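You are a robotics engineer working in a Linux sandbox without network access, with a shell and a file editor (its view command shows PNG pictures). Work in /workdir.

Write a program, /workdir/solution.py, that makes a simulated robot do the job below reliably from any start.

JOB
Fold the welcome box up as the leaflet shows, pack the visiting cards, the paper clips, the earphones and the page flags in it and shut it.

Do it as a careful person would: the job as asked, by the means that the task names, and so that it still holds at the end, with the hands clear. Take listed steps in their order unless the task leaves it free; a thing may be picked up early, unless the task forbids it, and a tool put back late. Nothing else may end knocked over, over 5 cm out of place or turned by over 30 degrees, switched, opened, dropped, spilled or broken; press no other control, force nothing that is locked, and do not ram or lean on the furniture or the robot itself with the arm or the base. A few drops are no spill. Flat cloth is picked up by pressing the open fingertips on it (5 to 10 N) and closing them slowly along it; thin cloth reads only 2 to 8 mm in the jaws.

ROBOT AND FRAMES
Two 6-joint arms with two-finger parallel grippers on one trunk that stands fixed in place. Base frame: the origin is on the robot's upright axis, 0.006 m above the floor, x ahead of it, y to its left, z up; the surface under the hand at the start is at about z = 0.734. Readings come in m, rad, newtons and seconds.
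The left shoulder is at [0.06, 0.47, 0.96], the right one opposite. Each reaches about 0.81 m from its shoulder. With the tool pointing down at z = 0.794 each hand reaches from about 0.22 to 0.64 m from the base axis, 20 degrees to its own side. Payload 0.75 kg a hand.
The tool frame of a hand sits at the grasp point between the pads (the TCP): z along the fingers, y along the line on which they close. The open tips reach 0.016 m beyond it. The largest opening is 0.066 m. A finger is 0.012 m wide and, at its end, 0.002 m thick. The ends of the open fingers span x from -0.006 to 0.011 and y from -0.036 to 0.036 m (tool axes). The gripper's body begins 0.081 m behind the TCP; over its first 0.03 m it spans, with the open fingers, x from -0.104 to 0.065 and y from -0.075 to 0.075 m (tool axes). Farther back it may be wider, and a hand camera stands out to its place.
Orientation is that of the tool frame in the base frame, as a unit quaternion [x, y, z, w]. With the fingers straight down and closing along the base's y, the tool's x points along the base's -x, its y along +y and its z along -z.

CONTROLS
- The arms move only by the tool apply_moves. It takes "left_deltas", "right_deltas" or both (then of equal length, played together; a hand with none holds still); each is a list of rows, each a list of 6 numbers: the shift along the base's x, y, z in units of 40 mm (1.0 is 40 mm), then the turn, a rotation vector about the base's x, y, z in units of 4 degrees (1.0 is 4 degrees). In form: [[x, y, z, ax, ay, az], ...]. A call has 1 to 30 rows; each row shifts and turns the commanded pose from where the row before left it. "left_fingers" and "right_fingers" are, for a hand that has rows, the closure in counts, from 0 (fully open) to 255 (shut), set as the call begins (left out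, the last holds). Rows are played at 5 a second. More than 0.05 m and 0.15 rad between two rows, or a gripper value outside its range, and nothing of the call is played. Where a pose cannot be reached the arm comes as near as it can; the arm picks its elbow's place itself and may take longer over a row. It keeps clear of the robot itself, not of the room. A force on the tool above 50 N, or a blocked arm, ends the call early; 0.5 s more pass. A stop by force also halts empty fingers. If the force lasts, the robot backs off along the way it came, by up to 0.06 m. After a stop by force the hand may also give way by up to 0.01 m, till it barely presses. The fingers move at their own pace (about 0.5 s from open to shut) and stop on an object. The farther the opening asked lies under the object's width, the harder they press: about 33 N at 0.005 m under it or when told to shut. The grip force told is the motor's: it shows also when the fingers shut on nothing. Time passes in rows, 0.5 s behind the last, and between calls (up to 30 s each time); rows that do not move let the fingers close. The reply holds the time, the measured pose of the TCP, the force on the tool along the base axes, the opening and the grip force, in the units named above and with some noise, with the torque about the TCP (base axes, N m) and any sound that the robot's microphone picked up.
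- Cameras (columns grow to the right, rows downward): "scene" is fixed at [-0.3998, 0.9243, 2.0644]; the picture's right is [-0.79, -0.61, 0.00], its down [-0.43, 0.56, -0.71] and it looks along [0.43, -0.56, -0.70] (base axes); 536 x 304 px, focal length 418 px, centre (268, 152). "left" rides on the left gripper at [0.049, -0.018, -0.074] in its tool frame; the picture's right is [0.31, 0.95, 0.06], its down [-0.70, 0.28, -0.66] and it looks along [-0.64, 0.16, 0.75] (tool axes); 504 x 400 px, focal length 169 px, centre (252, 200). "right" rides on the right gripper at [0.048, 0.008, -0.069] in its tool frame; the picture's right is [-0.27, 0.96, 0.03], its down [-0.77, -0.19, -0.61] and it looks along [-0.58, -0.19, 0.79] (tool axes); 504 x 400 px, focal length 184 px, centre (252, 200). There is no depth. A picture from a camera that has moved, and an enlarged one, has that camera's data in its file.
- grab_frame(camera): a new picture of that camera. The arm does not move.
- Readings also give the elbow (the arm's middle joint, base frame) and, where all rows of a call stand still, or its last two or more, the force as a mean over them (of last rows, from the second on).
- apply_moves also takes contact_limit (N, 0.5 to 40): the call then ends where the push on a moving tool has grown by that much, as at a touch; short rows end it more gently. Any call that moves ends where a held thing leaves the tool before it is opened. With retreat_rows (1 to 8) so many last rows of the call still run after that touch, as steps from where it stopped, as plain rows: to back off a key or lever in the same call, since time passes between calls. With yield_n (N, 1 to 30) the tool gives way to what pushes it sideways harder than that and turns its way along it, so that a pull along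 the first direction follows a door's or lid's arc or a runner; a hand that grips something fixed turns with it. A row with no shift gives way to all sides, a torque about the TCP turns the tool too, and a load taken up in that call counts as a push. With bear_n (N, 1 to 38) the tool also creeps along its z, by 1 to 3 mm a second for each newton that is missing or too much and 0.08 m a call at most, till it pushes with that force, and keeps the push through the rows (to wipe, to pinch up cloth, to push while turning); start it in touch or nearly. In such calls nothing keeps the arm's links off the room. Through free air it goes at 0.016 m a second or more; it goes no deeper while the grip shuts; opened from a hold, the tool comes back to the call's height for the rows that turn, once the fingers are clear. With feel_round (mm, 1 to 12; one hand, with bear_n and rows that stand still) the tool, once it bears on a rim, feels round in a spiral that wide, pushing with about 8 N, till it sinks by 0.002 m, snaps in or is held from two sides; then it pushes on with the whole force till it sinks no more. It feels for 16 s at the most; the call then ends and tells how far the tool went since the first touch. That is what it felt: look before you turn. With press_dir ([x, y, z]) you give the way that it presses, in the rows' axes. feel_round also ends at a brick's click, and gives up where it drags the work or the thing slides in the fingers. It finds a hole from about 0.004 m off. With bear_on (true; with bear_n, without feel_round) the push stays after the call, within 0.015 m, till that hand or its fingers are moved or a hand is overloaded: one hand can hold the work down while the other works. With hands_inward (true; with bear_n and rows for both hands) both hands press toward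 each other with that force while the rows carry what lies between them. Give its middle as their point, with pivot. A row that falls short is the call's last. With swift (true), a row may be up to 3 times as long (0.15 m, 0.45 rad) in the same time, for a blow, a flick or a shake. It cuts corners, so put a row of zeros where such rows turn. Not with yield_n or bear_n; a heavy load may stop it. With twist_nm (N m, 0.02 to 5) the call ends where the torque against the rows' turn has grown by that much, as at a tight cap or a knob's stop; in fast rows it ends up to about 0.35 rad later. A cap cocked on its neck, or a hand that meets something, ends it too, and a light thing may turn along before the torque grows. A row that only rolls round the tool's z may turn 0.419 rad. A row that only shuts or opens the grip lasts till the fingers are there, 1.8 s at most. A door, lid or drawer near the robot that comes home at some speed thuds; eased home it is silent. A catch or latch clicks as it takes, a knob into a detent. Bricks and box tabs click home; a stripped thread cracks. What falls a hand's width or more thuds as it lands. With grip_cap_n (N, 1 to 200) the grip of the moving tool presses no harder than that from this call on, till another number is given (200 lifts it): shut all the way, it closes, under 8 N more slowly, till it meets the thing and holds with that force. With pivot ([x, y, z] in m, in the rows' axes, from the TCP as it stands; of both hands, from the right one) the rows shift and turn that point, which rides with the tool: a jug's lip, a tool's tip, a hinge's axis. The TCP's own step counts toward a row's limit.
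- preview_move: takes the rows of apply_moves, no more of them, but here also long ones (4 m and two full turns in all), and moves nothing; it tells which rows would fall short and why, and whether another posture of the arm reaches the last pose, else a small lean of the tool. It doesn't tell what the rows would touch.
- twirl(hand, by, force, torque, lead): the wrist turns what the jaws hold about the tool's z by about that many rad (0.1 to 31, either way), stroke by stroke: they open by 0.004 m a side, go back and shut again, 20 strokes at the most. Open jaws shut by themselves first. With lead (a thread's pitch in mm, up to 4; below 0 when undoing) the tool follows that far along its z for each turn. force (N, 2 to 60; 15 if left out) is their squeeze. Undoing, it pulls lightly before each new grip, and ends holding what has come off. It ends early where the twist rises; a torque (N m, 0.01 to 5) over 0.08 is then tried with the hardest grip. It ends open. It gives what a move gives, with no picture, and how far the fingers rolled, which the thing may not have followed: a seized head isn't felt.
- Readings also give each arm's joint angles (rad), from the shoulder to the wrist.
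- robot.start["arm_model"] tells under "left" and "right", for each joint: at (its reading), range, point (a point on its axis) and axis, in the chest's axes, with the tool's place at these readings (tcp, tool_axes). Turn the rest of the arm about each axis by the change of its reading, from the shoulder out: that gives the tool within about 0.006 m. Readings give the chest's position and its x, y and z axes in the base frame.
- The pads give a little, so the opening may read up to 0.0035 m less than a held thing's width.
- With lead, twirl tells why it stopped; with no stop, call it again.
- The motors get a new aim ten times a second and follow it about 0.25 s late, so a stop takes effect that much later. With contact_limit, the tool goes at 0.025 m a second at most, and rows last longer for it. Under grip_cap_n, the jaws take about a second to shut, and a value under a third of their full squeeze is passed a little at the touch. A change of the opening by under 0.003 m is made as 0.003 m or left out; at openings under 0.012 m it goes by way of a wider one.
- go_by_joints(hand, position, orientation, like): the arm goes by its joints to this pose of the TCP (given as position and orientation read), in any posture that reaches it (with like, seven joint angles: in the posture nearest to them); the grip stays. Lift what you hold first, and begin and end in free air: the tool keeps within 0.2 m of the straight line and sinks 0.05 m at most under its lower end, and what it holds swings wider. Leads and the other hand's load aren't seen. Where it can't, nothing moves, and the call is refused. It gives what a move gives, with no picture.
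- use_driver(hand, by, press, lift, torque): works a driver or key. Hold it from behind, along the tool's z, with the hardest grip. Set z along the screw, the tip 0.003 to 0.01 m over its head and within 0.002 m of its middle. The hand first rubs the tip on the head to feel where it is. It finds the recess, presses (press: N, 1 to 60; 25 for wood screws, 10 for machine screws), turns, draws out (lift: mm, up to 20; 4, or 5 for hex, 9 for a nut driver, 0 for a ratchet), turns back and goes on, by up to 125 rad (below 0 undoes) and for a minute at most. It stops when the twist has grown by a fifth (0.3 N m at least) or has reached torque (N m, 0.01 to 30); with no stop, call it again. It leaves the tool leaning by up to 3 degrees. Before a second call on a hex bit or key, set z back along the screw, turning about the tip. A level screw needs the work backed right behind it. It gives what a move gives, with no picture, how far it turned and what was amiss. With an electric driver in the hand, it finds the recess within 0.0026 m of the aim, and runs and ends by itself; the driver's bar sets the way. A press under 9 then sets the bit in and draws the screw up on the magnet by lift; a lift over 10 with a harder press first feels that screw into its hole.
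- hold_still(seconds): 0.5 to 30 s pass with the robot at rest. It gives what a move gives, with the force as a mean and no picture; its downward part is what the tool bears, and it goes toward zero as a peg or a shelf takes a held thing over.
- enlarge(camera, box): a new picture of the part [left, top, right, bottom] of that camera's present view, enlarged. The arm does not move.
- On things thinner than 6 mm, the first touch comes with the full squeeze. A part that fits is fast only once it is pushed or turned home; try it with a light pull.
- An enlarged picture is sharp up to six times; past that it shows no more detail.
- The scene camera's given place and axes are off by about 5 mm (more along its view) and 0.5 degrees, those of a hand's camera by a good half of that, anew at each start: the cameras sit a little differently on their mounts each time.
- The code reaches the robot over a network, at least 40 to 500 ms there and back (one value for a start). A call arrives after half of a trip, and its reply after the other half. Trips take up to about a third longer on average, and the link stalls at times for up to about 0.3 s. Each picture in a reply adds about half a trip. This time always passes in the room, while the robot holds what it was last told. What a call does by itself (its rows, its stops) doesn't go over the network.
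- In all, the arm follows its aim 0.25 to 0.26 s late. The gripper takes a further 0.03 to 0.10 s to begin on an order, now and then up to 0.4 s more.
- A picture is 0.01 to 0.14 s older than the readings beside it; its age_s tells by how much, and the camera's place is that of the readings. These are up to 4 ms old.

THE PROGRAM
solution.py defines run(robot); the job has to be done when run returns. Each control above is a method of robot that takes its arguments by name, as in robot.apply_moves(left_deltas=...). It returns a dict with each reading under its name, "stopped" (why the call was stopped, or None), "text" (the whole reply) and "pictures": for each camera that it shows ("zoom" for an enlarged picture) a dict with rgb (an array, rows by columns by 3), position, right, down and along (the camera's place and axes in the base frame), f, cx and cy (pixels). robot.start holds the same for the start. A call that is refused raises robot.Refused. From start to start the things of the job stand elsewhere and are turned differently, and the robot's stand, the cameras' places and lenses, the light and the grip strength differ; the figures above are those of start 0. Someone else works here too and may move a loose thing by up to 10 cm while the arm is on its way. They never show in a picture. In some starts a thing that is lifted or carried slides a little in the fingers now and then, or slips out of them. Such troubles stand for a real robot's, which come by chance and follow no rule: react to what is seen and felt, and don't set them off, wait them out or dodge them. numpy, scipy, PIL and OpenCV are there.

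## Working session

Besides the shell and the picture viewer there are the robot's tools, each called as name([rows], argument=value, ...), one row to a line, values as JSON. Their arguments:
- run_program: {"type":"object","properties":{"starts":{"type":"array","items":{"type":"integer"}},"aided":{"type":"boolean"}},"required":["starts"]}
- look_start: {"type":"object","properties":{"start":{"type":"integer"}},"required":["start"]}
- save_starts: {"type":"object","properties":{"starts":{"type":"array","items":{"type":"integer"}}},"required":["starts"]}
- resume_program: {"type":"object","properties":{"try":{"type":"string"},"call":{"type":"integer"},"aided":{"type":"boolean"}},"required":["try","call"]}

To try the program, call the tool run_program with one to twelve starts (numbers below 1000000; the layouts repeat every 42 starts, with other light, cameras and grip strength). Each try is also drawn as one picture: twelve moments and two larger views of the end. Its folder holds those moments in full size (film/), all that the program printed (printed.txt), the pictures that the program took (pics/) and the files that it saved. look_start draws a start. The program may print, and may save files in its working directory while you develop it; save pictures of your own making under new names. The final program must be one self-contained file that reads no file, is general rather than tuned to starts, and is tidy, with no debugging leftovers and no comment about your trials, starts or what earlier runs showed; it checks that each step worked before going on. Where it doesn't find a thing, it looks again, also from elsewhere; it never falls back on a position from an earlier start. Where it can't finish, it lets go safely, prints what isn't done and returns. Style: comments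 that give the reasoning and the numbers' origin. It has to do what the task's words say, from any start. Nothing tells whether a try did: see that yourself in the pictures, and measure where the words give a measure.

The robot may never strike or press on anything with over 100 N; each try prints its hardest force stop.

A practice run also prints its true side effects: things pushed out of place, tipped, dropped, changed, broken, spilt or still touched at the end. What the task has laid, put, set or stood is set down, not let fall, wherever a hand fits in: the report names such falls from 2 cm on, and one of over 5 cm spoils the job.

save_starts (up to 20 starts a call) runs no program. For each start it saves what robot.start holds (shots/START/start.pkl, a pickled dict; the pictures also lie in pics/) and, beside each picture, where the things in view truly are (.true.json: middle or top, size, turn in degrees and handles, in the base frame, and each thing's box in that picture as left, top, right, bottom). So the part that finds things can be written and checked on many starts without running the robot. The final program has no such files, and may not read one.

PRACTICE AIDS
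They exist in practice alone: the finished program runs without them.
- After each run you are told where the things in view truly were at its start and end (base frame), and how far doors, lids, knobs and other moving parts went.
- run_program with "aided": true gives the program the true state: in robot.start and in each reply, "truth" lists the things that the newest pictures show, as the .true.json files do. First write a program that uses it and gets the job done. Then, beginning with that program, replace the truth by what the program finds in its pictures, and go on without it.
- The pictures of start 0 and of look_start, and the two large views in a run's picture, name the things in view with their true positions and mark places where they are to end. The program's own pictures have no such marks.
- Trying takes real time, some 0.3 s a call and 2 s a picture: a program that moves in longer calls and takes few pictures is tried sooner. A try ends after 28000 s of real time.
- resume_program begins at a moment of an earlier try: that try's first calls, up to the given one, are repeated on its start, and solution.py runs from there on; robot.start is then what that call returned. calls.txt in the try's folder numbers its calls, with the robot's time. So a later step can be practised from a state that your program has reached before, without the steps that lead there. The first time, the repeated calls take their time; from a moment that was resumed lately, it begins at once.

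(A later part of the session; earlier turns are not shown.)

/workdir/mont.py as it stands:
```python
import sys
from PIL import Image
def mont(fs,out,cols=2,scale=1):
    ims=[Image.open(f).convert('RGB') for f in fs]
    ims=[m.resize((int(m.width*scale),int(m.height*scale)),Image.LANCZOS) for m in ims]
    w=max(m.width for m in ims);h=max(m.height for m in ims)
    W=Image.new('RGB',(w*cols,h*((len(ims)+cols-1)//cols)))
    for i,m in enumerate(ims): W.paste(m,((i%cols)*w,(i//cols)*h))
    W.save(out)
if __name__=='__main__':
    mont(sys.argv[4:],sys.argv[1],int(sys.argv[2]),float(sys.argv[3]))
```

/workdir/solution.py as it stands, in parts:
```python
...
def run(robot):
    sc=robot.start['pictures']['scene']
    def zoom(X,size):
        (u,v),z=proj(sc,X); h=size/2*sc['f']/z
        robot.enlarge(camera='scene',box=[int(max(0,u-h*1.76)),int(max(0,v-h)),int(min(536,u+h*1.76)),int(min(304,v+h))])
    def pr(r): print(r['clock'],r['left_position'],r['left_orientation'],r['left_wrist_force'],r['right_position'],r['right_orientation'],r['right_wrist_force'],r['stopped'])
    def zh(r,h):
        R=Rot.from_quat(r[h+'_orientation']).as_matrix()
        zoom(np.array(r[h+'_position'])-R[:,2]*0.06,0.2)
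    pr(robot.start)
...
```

View /workdir/pics/m.png

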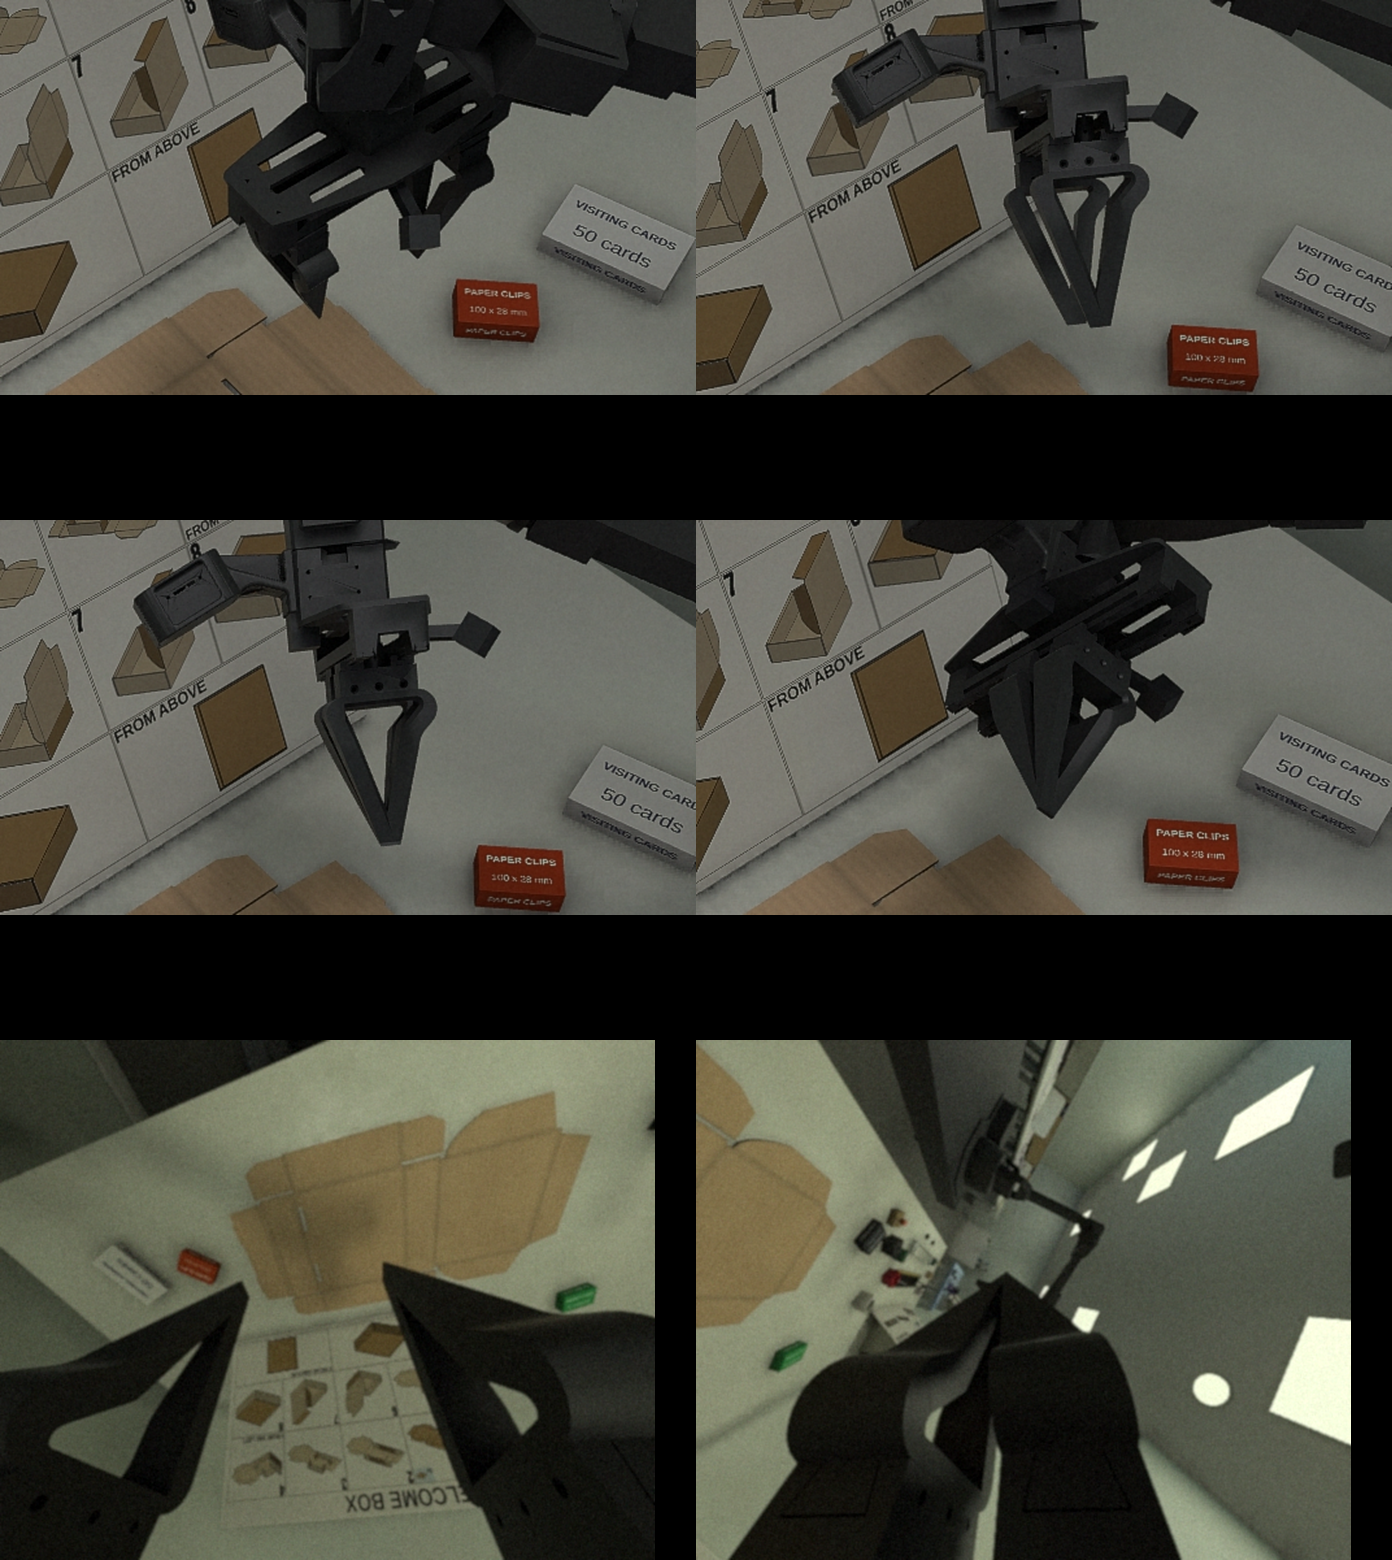

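```bash
cd /workdir; cat > dev/util.py <<'E'
import json,numpy as np,cv2
from PIL import Image
def load(f):
    p=json.load(open(f[:-4]+'.json'))
    for k in ['position','right','down','along']: p[k]=np.array(p[k],float)
    p['rgb']=np.array(Image.open(f).convert('RGB'));return p
def proj(p,X):
    d=np.asarray(X)-p['position']; z=d@p['along']
    return np.stack([p['cx']+p['f']*(d@p['right'])/z,p['cy']+p['f']*(d@p['down'])/z],-1)
def truth(s):
    th={}
    for c in ['scene','left','right']:
        for t in json.load(open(f'/workdir/shots/{s}/pics/000_{c}.true.json'))['things']: th[t['name']]=t
    return th
E
python3 - <<'E'
import sys;sys.path.insert(0,'dev')
from util import *
import glob,pickle
fs=sorted(glob.glob('runs/003_start3/pics/*zoom.png'))[-4:]
c=np.array([0.453,-0.006,0.748]);a=np.radians(-16.8)
R=np.array([[np.cos(a),-np.sin(a),0],[np.sin(a),np.cos(a),0],[0,0,1]])
k=3.2
ys=np.arange(-215,345,1/k);xs=np.arange(-160,160,1/k)
Y,X=np.meshgrid(ys,xs);P=np.stack([X,Y,0*X],-1)/1000@R.T+c
acc=np.zeros(X.shape+(3,));w=np.zeros(X.shape)
for f in fs:
    p=load(f);uv=(proj(p,P)-0.5).astype(np.float32)
    m=(uv[...,0]>1)&(uv[...,0]<534)&(uv[...,1]>1)&(uv[...,1]<302)
    acc+=cv2.remap(p['rgb'],uv[...,0],uv[...,1],cv2.INTER_CUBIC)*m[...,None];w+=m
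im=(acc/np.maximum(w,1)[...,None])
f=(im[...,0]-im[...,2])/(im.sum(-1)+1)
m=(cv2.GaussianBlur(f,(0,0),1)>0.11).astype(np.uint8)
cs,h=cv2.findContours(m,cv2.RETR_CCOMP,cv2.CHAIN_APPROX_NONE)
np.set_printoptions(precision=1,suppress=True,linewidth=200)
for cc in sorted(cs,key=len,reverse=True)[:4]:
    ap=cv2.approxPolyDP(cc,2.0,True)[:,0]
    print([(round(float(xs[v]),1),round(float(ys[u]),1)) for u,v in ap])
Image.fromarray(np.clip(im*1.6,0,255).astype(np.uint8)).save('pics/m.png')
# top views
out=[]
for s in range(20):
    st=pickle.load(open(f'shots/{s}/start.pkl','rb'));p=st['pictures']['scene'];z=truth(s)['welcome box']['foot_top_z'][0]
    Y,X=np.meshgrid(np.arange(.7,-.7,-.003),np.arange(.9,0.05,-.003));uv=proj(p,np.stack([X,Y,0*X+z],-1)).astype(np.float32)
    im=cv2.remap(p['rgb'],uv[...,0],uv[...,1],cv2.INTER_CUBIC)
    for x in np.arange(.1,.9,.1): im[int((.9-x)/.003),::6]=(255,255,0)
    im[::6,int(.7/.003)]=(255,255,0)
    cv2.putText(im,str(s),(5,20),0,.7,(255,255,255),2);out.append(im)
Image.fromarray(np.vstack([np.hstack(out[i:i+4]) for i in range(0,20,4)])).save('pics/m2.png')
E
```

```text
[(-75.0, -180.3), (-60.0, -180.6), (-57.2, -183.4), (-36.6, -183.8), (-26.6, -183.4), (-23.8, -180.6), (34.4, -180.3), (37.8, -183.1), (68.8, -183.4), (73.1, -180.3), (86.9, -180.3), (87.8, -179.1), (90.6, -128.8), (94.1, -127.5), (95.3, -125.6), (96.9, -133.8), (130.3, -133.8), (140.9, -113.1), (140.6, -75.6), (142.5, -73.8), (142.8, 80.9), (142.5, 84.1), (140.6, 86.6), (140.9, 120.3), (132.5, 138.1), (130.3, 140.6), (96.9, 140.3), (96.6, 85.9), (95.0, 84.7), (93.4, 87.5), (93.4, 136.2), (92.5, 137.5), (90.3, 137.5), (89.4, 138.4), (89.4, 142.5), (90.3, 143.4), (96.2, 144.7), (104.7, 150.3), (114.1, 160.3), (121.9, 172.2), (130.0, 188.8), (130.3, 267.5), (129.1, 269.1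), (93.1, 282.8), (89.7, 285.0), (89.4, 290.6), (88.1, 291.6), (85.0, 291.6), (83.1, 293.8), (74.4, 325.9), (71.9, 332.2), (-58.4, 331.9), (-60.0, 330.6), (-70.6, 293.4), (-72.2, 291.6), (-75.6, 291.2), (-77.2, 290.0), (-77.5, 284.1), (-115.3, 268.8), (-117.8, 266.6), (-117.8, 188.1), (-110.0, 172.2), (-100.6, 158.1), (-89.4, 147.2), (-85.0, 144.7), (-78.1, 143.1), (-77.2, 142.2), (-77.2, 138.8), (-80.9, 136.2), (-80.9, 88.8), (-83.1, 84.4), (-84.4, 85.6), (-84.1, 114.7), (-84.4, 139.4), (-85.3, 140.3), (-117.5, 140.0), (-120.9, 135.0), (-128.1, 120.0), (-128.4, 85.3), (-130.0, 83.4), (-130.3, -66.6), (-130.0, -74.1), (-128.1, -76.2), (-128.1, -114.7), (-118.8, -133.1), (-116.9, -134.1), (-85.0, -134.1), (-84.1, -119.4), (-83.1, -119.4), (-82.8, -126.9), (-79.1, -127.8), (-78.1, -129.1)]
[(-83.8, -118.4), (-84.4, -75.9), (-82.5, -75.0), (-81.2, -79.4), (-83.1, -86.6), (-82.8, -117.2)]
[(-60.6, -72.2), (-59.4, -68.1), (-25.0, -68.1), (-23.4, -69.4), (-23.8, -72.8), (-27.8, -73.8), (-59.1, -73.8)]
[(35.6, -71.9), (35.6, -69.7), (37.8, -68.1), (70.9, -68.1), (72.5, -70.0), (71.2, -73.4), (37.2, -73.4)]
```

View /workdir/pics/m.png

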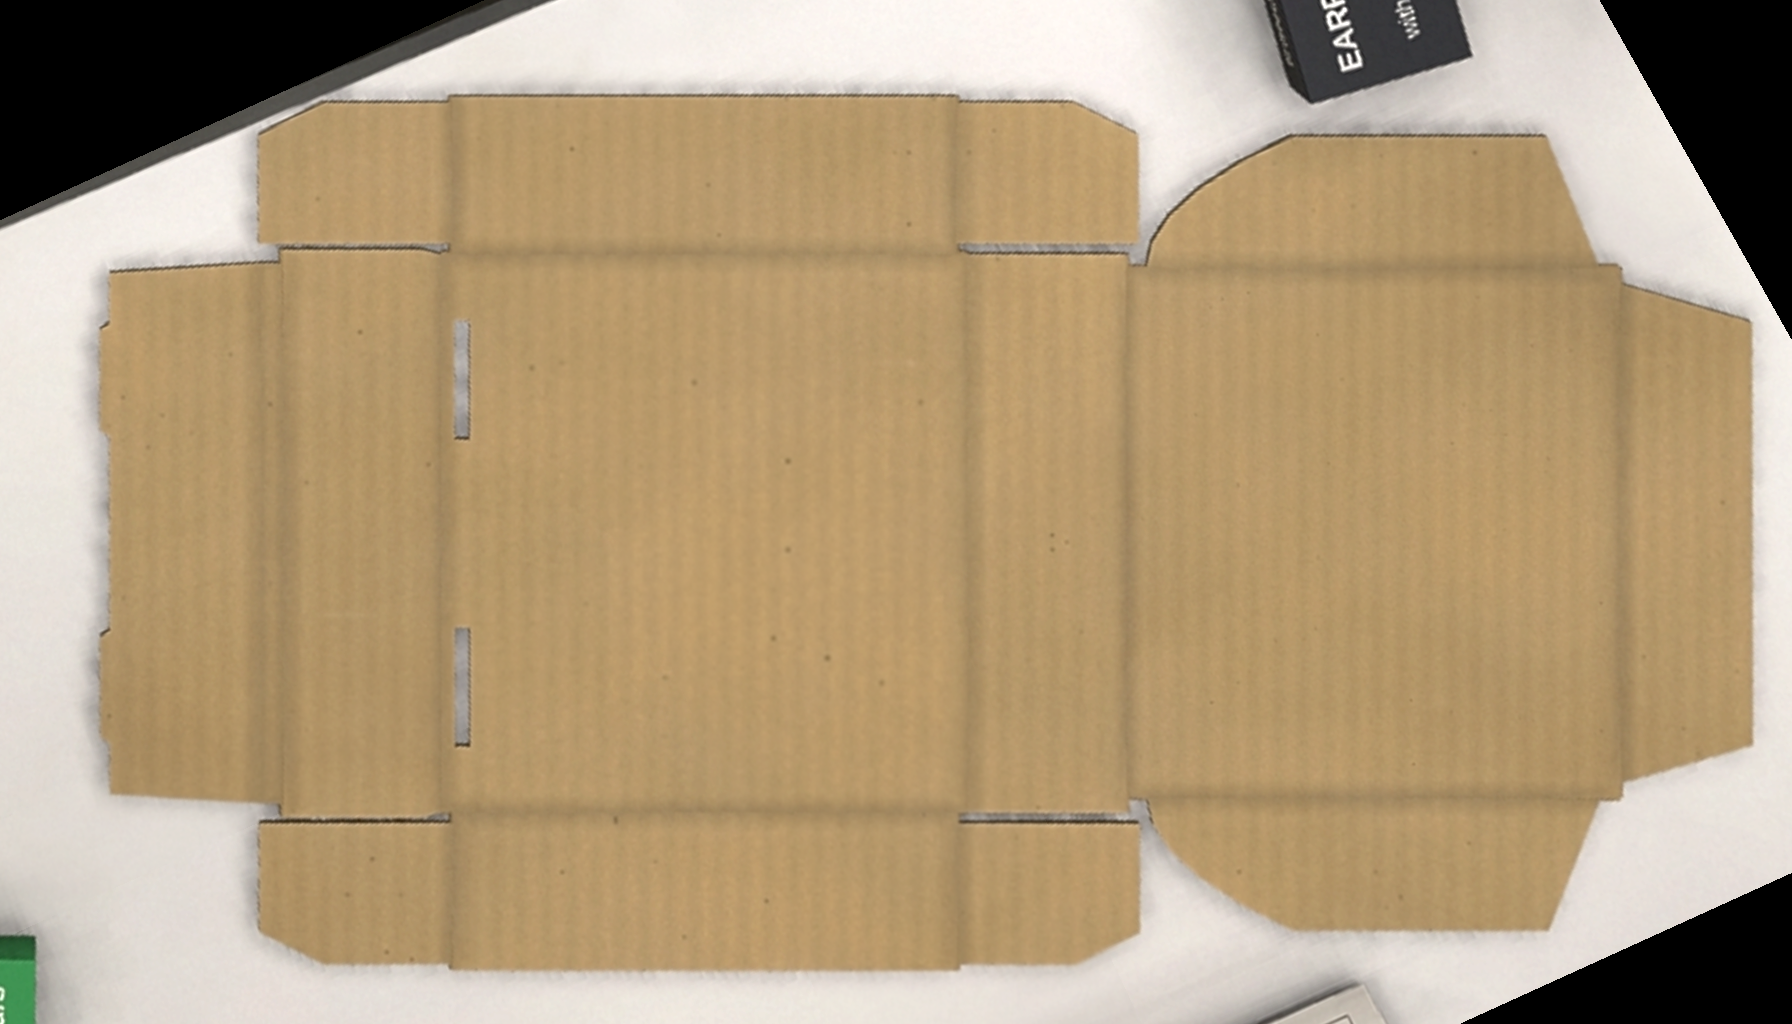

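View /workdir/pics/m2.png

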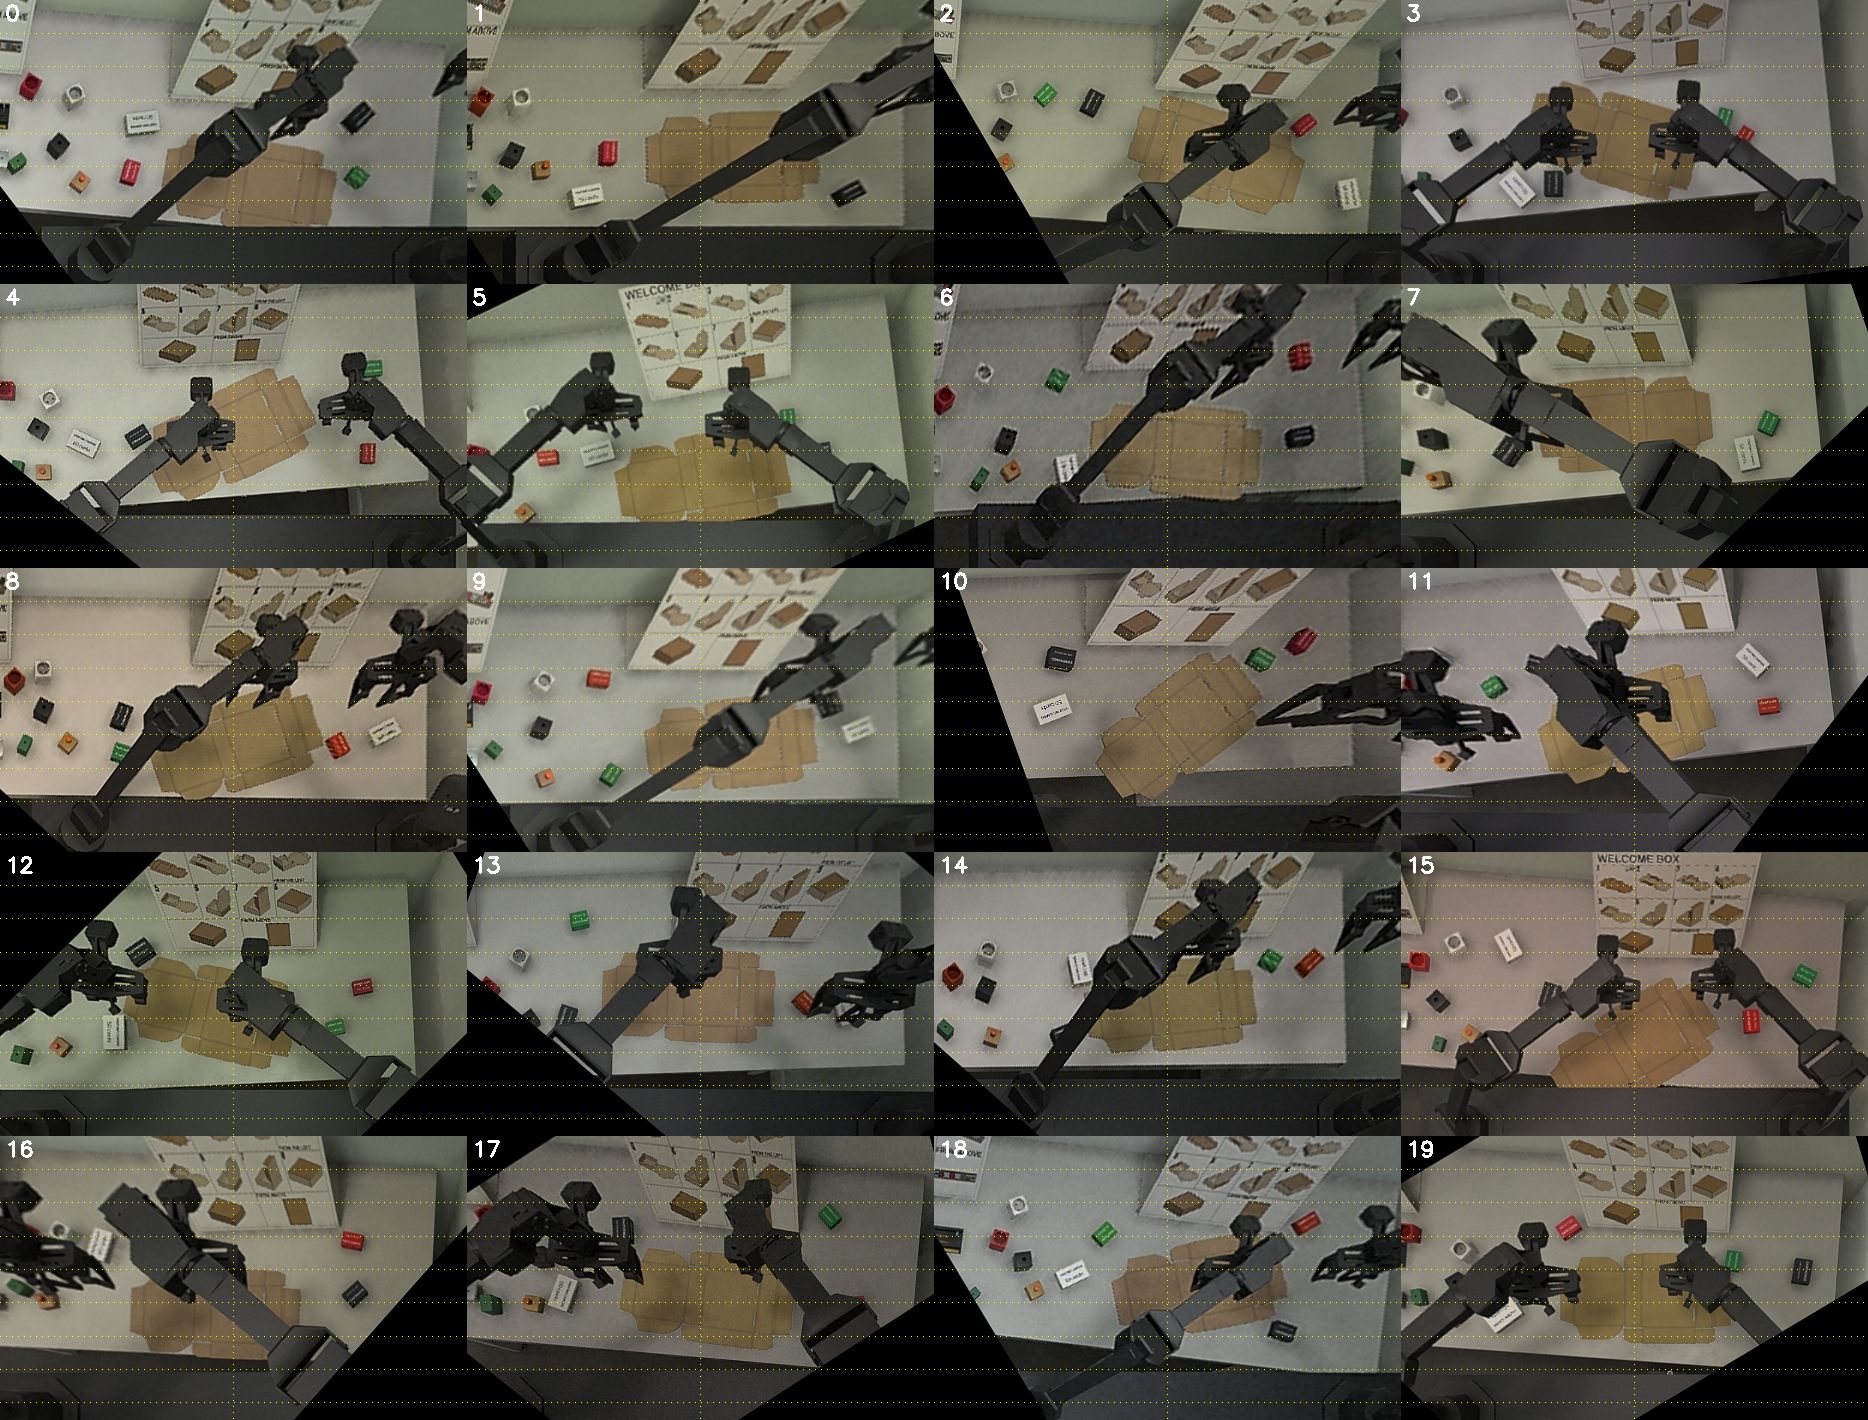

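```bash
cd /workdir; cat > dev/lib0.py <<'E'
import pickle, time
import cv2
import numpy as np
from scipy.spatial.transform import Rotation as Rot
np.set_printoptions(precision=4, suppress=True, linewidth=200)
HANDS = ('left', 'right')
SIDE = {'left': 1, 'right': -1}
EX, EY, EZ = np.eye(3)
def unit(v):
    v = np.asarray(v, float); return v / np.linalg.norm(v)
def turn(axis, deg): return Rot.from_rotvec(unit(axis) * np.radians(deg)).as_matrix()
def rotvec(R): return Rot.from_matrix(R).as_rotvec()
LO = np.array([-3.054, -1.815, 0.035, -3.054, -1.832, -3.054]); HI = np.array([3.054, 1.221, 3.106, 3.054, 2.199, 3.054])
MIR = np.diag([1., -1, 1])
def ik(hand, p, R):
    if hand == 'left': p, R = MIR @ p, MIR @ R @ MIR
    w = p - 0.1997 * R[:, 2] - [0.06, -0.47, 0.96]
    q1 = np.arctan2(w[1], w[0]); r = np.hypot(w[0], w[1]); d = np.linalg.norm(w)
    a, b = np.hypot(.06, .3), .3
    if d > a + b: return None
    el = np.arctan2(w[2], r)
    up = el + np.arccos((a*a + d*d - b*b) / (2*a*d)); fo = el - np.arccos((b*b + d*d - a*a) / (2*b*d))
    q2 = np.arctan2(.3, .06) - up; q3 = np.pi/2 - fo - q2
    M = (turn(EZ, np.degrees(q1)) @ turn(EY, np.degrees(-fo))).T @ R @ turn(EY, -90)
    q4, q5, q6 = Rot.from_matrix(M).as_euler('XYX')
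    return np.array([q1, q2, q3, q4, q5, q6])
def tool(xdeg, lean_deg=0, lean_az=0):
    """fingers down, tool x at azimuth xdeg; then body leaned by lean_deg toward azimuth lean_az"""
    R = turn(EZ, xdeg - 180) @ np.diag([-1., 1, -1])
    return turn(turn(EZ, lean_az) @ EY, lean_deg) @ R
def proj(p, X):
    d = np.asarray(X) - p['position']; z = d @ p['along']
    return np.stack([p['cx'] + p['f'] * (d @ p['right']) / z, p['cy'] + p['f'] * (d @ p['down']) / z], -1)
class Rig:
    def __init__(s, robot, cmd=None):
        s.robot = robot; s.r = robot.start
        s.cmd = cmd or {h: s.read(h) for h in HANDS}
        s.sc = robot.start['pictures'].get('scene')
        s.th = {}
        s.note(s.r)
    def note(s, r):
        t = r.get('truth') or []
        if isinstance(t, dict): t = t['things']
        s.fresh = {x['name']: x for x in t}
        s.th.update(s.fresh)
    def read(s, h): return np.array(s.r[h + '_position']), Rot.from_quat(s.r[h + '_orientation']).as_matrix()
    def q(s, h): return np.delete(s.r[h + '_joint angles'], 2)
    def move(s, step=0.04, astep=0.12, fingers=None, opts={}, **paths):
        n = max(len(v) for v in paths.values())
        rows = {h: [] for h in paths}; cur = {h: s.cmd[h] for h in paths}
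        for i in range(n):
            tg = {h: v[min(i, len(v) - 1)] for h, v in paths.items()}
            d = {h: (tg[h][0] - cur[h][0], rotvec(tg[h][1] @ cur[h][1].T)) for h in paths}
            k = max(1, *[int(np.ceil(max(np.linalg.norm(a) / step, np.linalg.norm(b) / astep))) for a, b in d.values()])
            for h in paths:
                rows[h] += [list(map(float, np.r_[d[h][0] / .04, np.degrees(d[h][1]) / 4] / k))] * k
                q = ik(h, *tg[h])
                if q is None or (q < LO).any() or (q > HI).any(): print('UNREACH', h, tg[h][0], q)
            cur = tg
        N = len(next(iter(rows.values())))
        for i in range(0, N, 30):
            kw = {h + '_deltas': rows[h][i:i + 30] for h in paths}
            for h, f in (fingers or {}).items(): kw[h + '_fingers'] = f
            s.r = s.robot.apply_moves(**kw, **opts); s.note(s.r)
            extra = [l for l in s.r['text'].split('\n') if not l.startswith(('left_', 'right_', 'clock', 'chest', 'left joints', 'right joints'))]
            if extra: print('   !!', extra)
            if s.r['stopped']:
                print('   STOP', s.r['stopped'])
                for h in paths: s.cmd[h] = s.read(h)
                return False
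        s.cmd.update(cur); return True
    def zoom(s, X, size):
        if s.sc is None: s.sc = s.robot.grab_frame(camera='scene')['pictures']['scene']
        sc = s.sc; u, v = proj(sc, X); h = size / 2 * sc['f'] / ((X - sc['position']) @ sc['along'])
        r = s.robot.enlarge(camera='scene', box=[int(max(0, u - h * 1.76)), int(max(0, v - h)), int(min(536, u + h * 1.76)), int(min(304, v + h))])
        s.note(r); return r['pictures']['zoom']
    def grab(s, c):
        r = s.robot.grab_frame(camera=c); s.note(r); return r['pictures'][c]
    def angles(s):
        sh = {'left side': 'LS', 'right side': 'RS', 'left front ear': 'LF', 'right front ear': 'RF', 'left back ear': 'LB', 'right back ear': 'RB', 'front wall': 'FW', 'wall top': 'WT', 'inner wall': 'IW', 'back wall': 'BW', 'lid': 'LID', 'left lid wing': 'LW', 'right lid wing': 'RW', 'lid flap': 'FL'}
        o = ' '.join('%s%.0f' % (b, s.fresh['welcome box ' + a]['now']) for a, b in sh.items() if 'welcome box ' + a in s.fresh and abs(s.fresh['welcome box ' + a]['now']) > 0.4)
        b = s.fresh.get('welcome box')
        return o + (' box %s %s t%s' % (b['centre'], b['yaw'], b['tilt']) if b else '')
    def pr(s, tag, *hs):
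        o = '%s t%.0f ' % (tag, s.r['clock'])
        for h in hs: o += '%s e%s F%s ' % (h[0], np.round((s.read(h)[0] - s.cmd[h][0]) * 1000, 1), s.r[h + '_wrist_force'])
        print(o + s.angles())
E
cat > dev/e_cal.py <<'E'
def run(robot):
    g = Rig(robot); rng = np.random.default_rng(1)
    for h in HANDS: print(g.q(h), ik(h, *g.read(h)))
    c = np.array(g.th['welcome box']['centre'])
    data = []
    park = {h: (np.array([.36, .40 * SIDE[h], 1.0]), tool(180)) for h in HANDS}
    g.move(left=[park['left']], right=[park['right']])
    for h in HANDS:
        k = 0
        while k < 22:
            p = c + [rng.uniform(-.12, .08), rng.uniform(-.1, .1) + .05 * SIDE[h], rng.uniform(.07, .2)]
            az = 180 - 45 * SIDE[h]
            R = tool(az + rng.uniform(-120, 120), rng.uniform(0, 40), az + rng.uniform(-120, 120))
            q = ik(h, p, R)
            if q is None or (q < LO + .25).any() or (q > HI - .15).any() or abs(q[3]) > 1.2 or q[4] < .4 or abs(q[5] - g.q(h)[5]) > 2.2 or abs(q[5])>2.2: continue
            g.move(**{h: [(p, R)]}); k += 1
            pic = g.grab(h)
            data.append(dict(h=h, r={a: b for a, b in g.r.items() if a not in ('pictures', 'text', 'truth')}, pic=pic, cmd=g.cmd[h]))
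        g.move(**{h: [(g.cmd[h][0] + [0, 0, .1], tool(az, 10, az)), park[h]]})
    pickle.dump(dict(data=data, th=g.th), open('cal.pkl', 'wb'))
E
cat dev/lib0.py dev/e_cal.py > solution.py
```

```text
(no output)
```

run_program(starts=[16,12], aided=true)

```text
start 16: the program ran to its end; ended at 120 s after 91 calls; force stops 0; side effects: none; picture: runs/005_start16/film.png
truly, at the start (base frame, m): welcome box middle [0.366, -0.017, 0.749], turned -2.0 degrees; visiting cards middle [0.567, 0.383, 0.758], turned -18.0 degrees; welcome box inside top [0.366, -0.015, 0.751], turned -2.0 degrees; paper clips middle [0.58, -0.365, 0.757], turned 79.0 degrees; earphones middle [0.421, -0.372, 0.759], turned 132.0 degrees; page flags middle [0.61, 0.256, 0.756], turned 101.0 degrees; welcome box back wall middle [0.371, 0.089, 0.749], turned to -0.0 degrees (shut 90.0, open 0.0); welcome box left back ear middle [0.26, 0.093, 0.749], turned to 0.0 degrees (shut 90.0, open 0.0); welcome box lid middle [0.375, 0.19, 0.749], turned to 0.0 degrees (shut 90.0, open 0.0); welcome box left lid wing middle [0.274, 0.197, 0.749], turned to 0.0 degrees (shut 90.0, open 0.0); welcome box left side middle [0.255, -0.013, 0.749], turned to 0.0 degrees (shut 90.0, open 0.0); welcome box right back ear middle [0.482, 0.084, 0.749], turned to 0.0 degrees (shut 90.0, open 0.0); welcome box right lid wing middle [0.476, 0.189, 0.749], turned to 0.0 degrees (shut 90.0, open 0.0); welcome box lid flap middle [0.379, 0.286, 0.749], turned to 0.0 degrees (shut 90.0, open 0.0); welcome box inner wall middle [0.36, -0.179, 0.749], turned to 0.0 degrees (shut 90.0, open 0.0); welcome box wall top middle [0.361, -0.151, 0.749], turned to -0.0 degrees (shut 90.0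, open 0.0)
truly, at the end (base frame, m): welcome box middle [0.366, -0.017, 0.749], turned -2.0 degrees; visiting cards middle [0.567, 0.383, 0.758], turned -18.0 degrees; welcome box inside top [0.366, -0.015, 0.751], turned -2.0 degrees; paper clips middle [0.58, -0.365, 0.757], turned 79.0 degrees; earphones middle [0.421, -0.372, 0.759], turned 132.0 degrees; page flags middle [0.61, 0.256, 0.756], turned 101.0 degrees; welcome box lid flap middle [0.379, 0.286, 0.749], turned to 0.0 degrees (shut 90.0, open 0.0); fuse block middle [0.403, 0.545, 0.758], turned -79.0 degrees; fuse module middle [0.5, 0.489, 0.766], turned -39.0 degrees; welcome box lid middle [0.375, 0.19, 0.749], turned to 0.0 degrees (shut 90.0, open 0.0); welcome box left lid wing middle [0.274, 0.197, 0.749], turned to 0.0 degrees (shut 90.0, open 0.0); welcome box inner wall middle [0.36, -0.179, 0.749], turned to 0.0 degrees (shut 90.0, open 0.0); end block middle [0.44, 0.622, 0.763], turned -36.0 degrees; welcome box right lid wing middle [0.476, 0.189, 0.749], turned to 0.0 degrees (shut 90.0, open 0.0); mains module middle [0.598, 0.483, 0.766], turned -121.0 degrees; welcome box wall top middle [0.361, -0.151, 0.749], turned to -0.0 degrees (shut 90.0, open 0.0)
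truly, parts that move: welcome box back wall turns from 90 (shut) to 0 (open) degrees: -0 at the start, -0 to -0 on the way, -0 at the end; welcome box left back ear turns from 90 (shut) to 0 (open) degrees: 0 at the start, 0 to 0 on the way, 0 at the end; welcome box lid turns from 90 (shut) to 0 (open) degrees: 0 at the start, 0 to 0 on the way, 0 at the end; welcome box left lid wing turns from 90 (shut) to 0 (open) degrees: 0 at the start, 0 to 0 on the way, 0 at the end; welcome box left side turns from 90 (shut) to 0 (open) degrees: 0 at the start, 0 to 0 on the way, 0 at the end; welcome box right back ear turns from 90 (shut) to 0 (open) degrees: 0 at the start, 0 to 0 on the way, 0 at the end; welcome box right lid wing turns from 90 (shut) to 0 (open) degrees: 0 at the start, 0 to 0 on the way, 0 at the end; welcome box lid flap turns from 90 (shut) to 0 (open) degrees: 0 at the start, 0 to 0 on the way, 0 at the end
[0.908 0.304 1.237 0.    1.625 0.904] [0.9083 0.304  1.2372 0.0003 1.6259 0.9044]
[0.869 0.07  1.417 0.    1.677 0.864] [ 0.8685  0.0682  1.4191 -0.001   1.6771  0.8644]

start 12: the program ran to its end; ended at 141 s after 91 calls; force stops 0; side effects: none; picture: runs/005_start12/film.png
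truly, at the start (base frame, m): welcome box middle [0.403, -0.011, 0.743], turned -13.0 degrees; visiting cards middle [0.352, 0.337, 0.752], turned -179.0 degrees; welcome box inside top [0.404, -0.01, 0.745], turned -13.0 degrees; paper clips middle [0.49, -0.396, 0.751], turned -78.0 degrees; earphones middle [0.589, 0.261, 0.753], turned -56.0 degrees; page flags middle [0.369, -0.316, 0.751], turned -76.0 degrees; welcome box left lid wing middle [0.353, 0.216, 0.743], turned to 0.0 degrees (shut 90.0, open 0.0); welcome box lid middle [0.451, 0.19, 0.743], turned to 0.0 degrees (shut 90.0, open 0.0); welcome box left back ear middle [0.319, 0.117, 0.743], turned to 0.0 degrees (shut 90.0, open 0.0); welcome box back wall middle [0.428, 0.092, 0.743], turned to -0.0 degrees (shut 90.0, open 0.0); welcome box lid flap middle [0.473, 0.284, 0.743], turned to 0.0 degrees (shut 90.0, open 0.0); welcome box wall top middle [0.373, -0.142, 0.743], turned to -0.0 degrees (shut 90.0, open 0.0); welcome box inner wall middle [0.366, -0.169, 0.743], turned to 0.0 degrees (shut 90.0, open 0.0); welcome box front wall middle [0.379, -0.115, 0.743], turned to -0.0 degrees (shut 90.0, open 0.0); welcome box left front ear middle [0.271, -0.091, 0.743], turned to -0.0 degrees (shut 90.0, open 0.0); welcome box right lid wing middle [0.55, 0.17, 0.743], turned to 0.0 degrees (shut 90.0, open 0.0)
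truly, at the end (base frame, m): welcome box middle [0.403, -0.011, 0.743], turned -13.0 degrees; visiting cards middle [0.352, 0.337, 0.752], turned -179.0 degrees; welcome box inside top [0.404, -0.01, 0.745], turned -13.0 degrees; paper clips middle [0.49, -0.396, 0.751], turned -78.0 degrees; earphones middle [0.589, 0.261, 0.753], turned -56.0 degrees; page flags middle [0.369, -0.316, 0.751], turned -76.0 degrees; fuse carrier middle [0.309, 0.498, 0.763], turned -38.0 degrees; fuse block middle [0.309, 0.498, 0.752], turned -38.0 degrees; mains module middle [0.466, 0.527, 0.76], turned -109.0 degrees; welcome box lid flap middle [0.473, 0.284, 0.743], turned to 0.0 degrees (shut 90.0, open 0.0); welcome box left lid wing middle [0.353, 0.216, 0.743], turned to 0.0 degrees (shut 90.0, open 0.0); end block middle [0.284, 0.608, 0.758], turned -107.0 degrees; welcome box lid middle [0.451, 0.19, 0.743], turned to 0.0 degrees (shut 90.0, open 0.0); welcome box inner wall middle [0.366, -0.169, 0.743], turned to 0.0 degrees (shut 90.0, open 0.0); fuse module middle [0.39, 0.649, 0.76], turned -54.0 degrees; welcome box wall top middle [0.373, -0.142, 0.743], turned to -0.0 degrees (shut 90.0, open 0.0)
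truly, parts that move: welcome box left lid wing turns from 90 (shut) to 0 (open) degrees: 0 at the start, 0 to 0 on the way, 0 at the end; welcome box lid turns from 90 (shut) to 0 (open) degrees: 0 at the start, 0 to 0 on the way, 0 at the end; welcome box left back ear turns from 90 (shut) to 0 (open) degrees: 0 at the start, 0 to 0 on the way, 0 at the end; welcome box back wall turns from 90 (shut) to 0 (open) degrees: -0 at the start, -0 to -0 on the way, -0 at the end; welcome box lid flap turns from 90 (shut) to 0 (open) degrees: 0 at the start, 0 to 0 on the way, 0 at the end; welcome box wall top turns from 90 (shut) to 0 (open) degrees: -0 at the start, -0 to -0 on the way, -0 at the end; welcome box inner wall turns from 90 (shut) to 0 (open) degrees: 0 at the start, 0 to 0 on the way, 0 at the end; welcome box front wall turns from 90 (shut) to 0 (open) degrees: -0 at the start, -0 to -0 on the way, -0 at the end
[0.744 0.286 1.475 0.002 1.405 0.738] [0.7441 0.2857 1.4752 0.0004 1.4048 0.7381]
[0.895 0.241 1.417 0.002 1.506 0.89 ] [ 0.8965  0.2383  1.4204 -0.0003  1.5058  0.8925]
```

```bash
cd /workdir; ls runs runs/005*
```

```text
runs:
002_start1
003_start3
004_start13
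005_start12
005_start16

runs/005_start12:
cal.pkl
calls.txt
film
film.png
pics
printed.txt
solution.py

runs/005_start16:
cal.pkl
calls.txt
film
film.png
pics
printed.txt
solution.py
```

```bash
cd /workdir; python3 mont.py pics/m.png 4 0.75 $(ls runs/005_start16/pics/0[0-9][0-9]_{left,right}.png | awk 'NR%8==3') $(ls runs/005_start12/pics/0[0-9][0-9]_{left,right}.png | awk 'NR%8==3')
```

```text
(no output)
```

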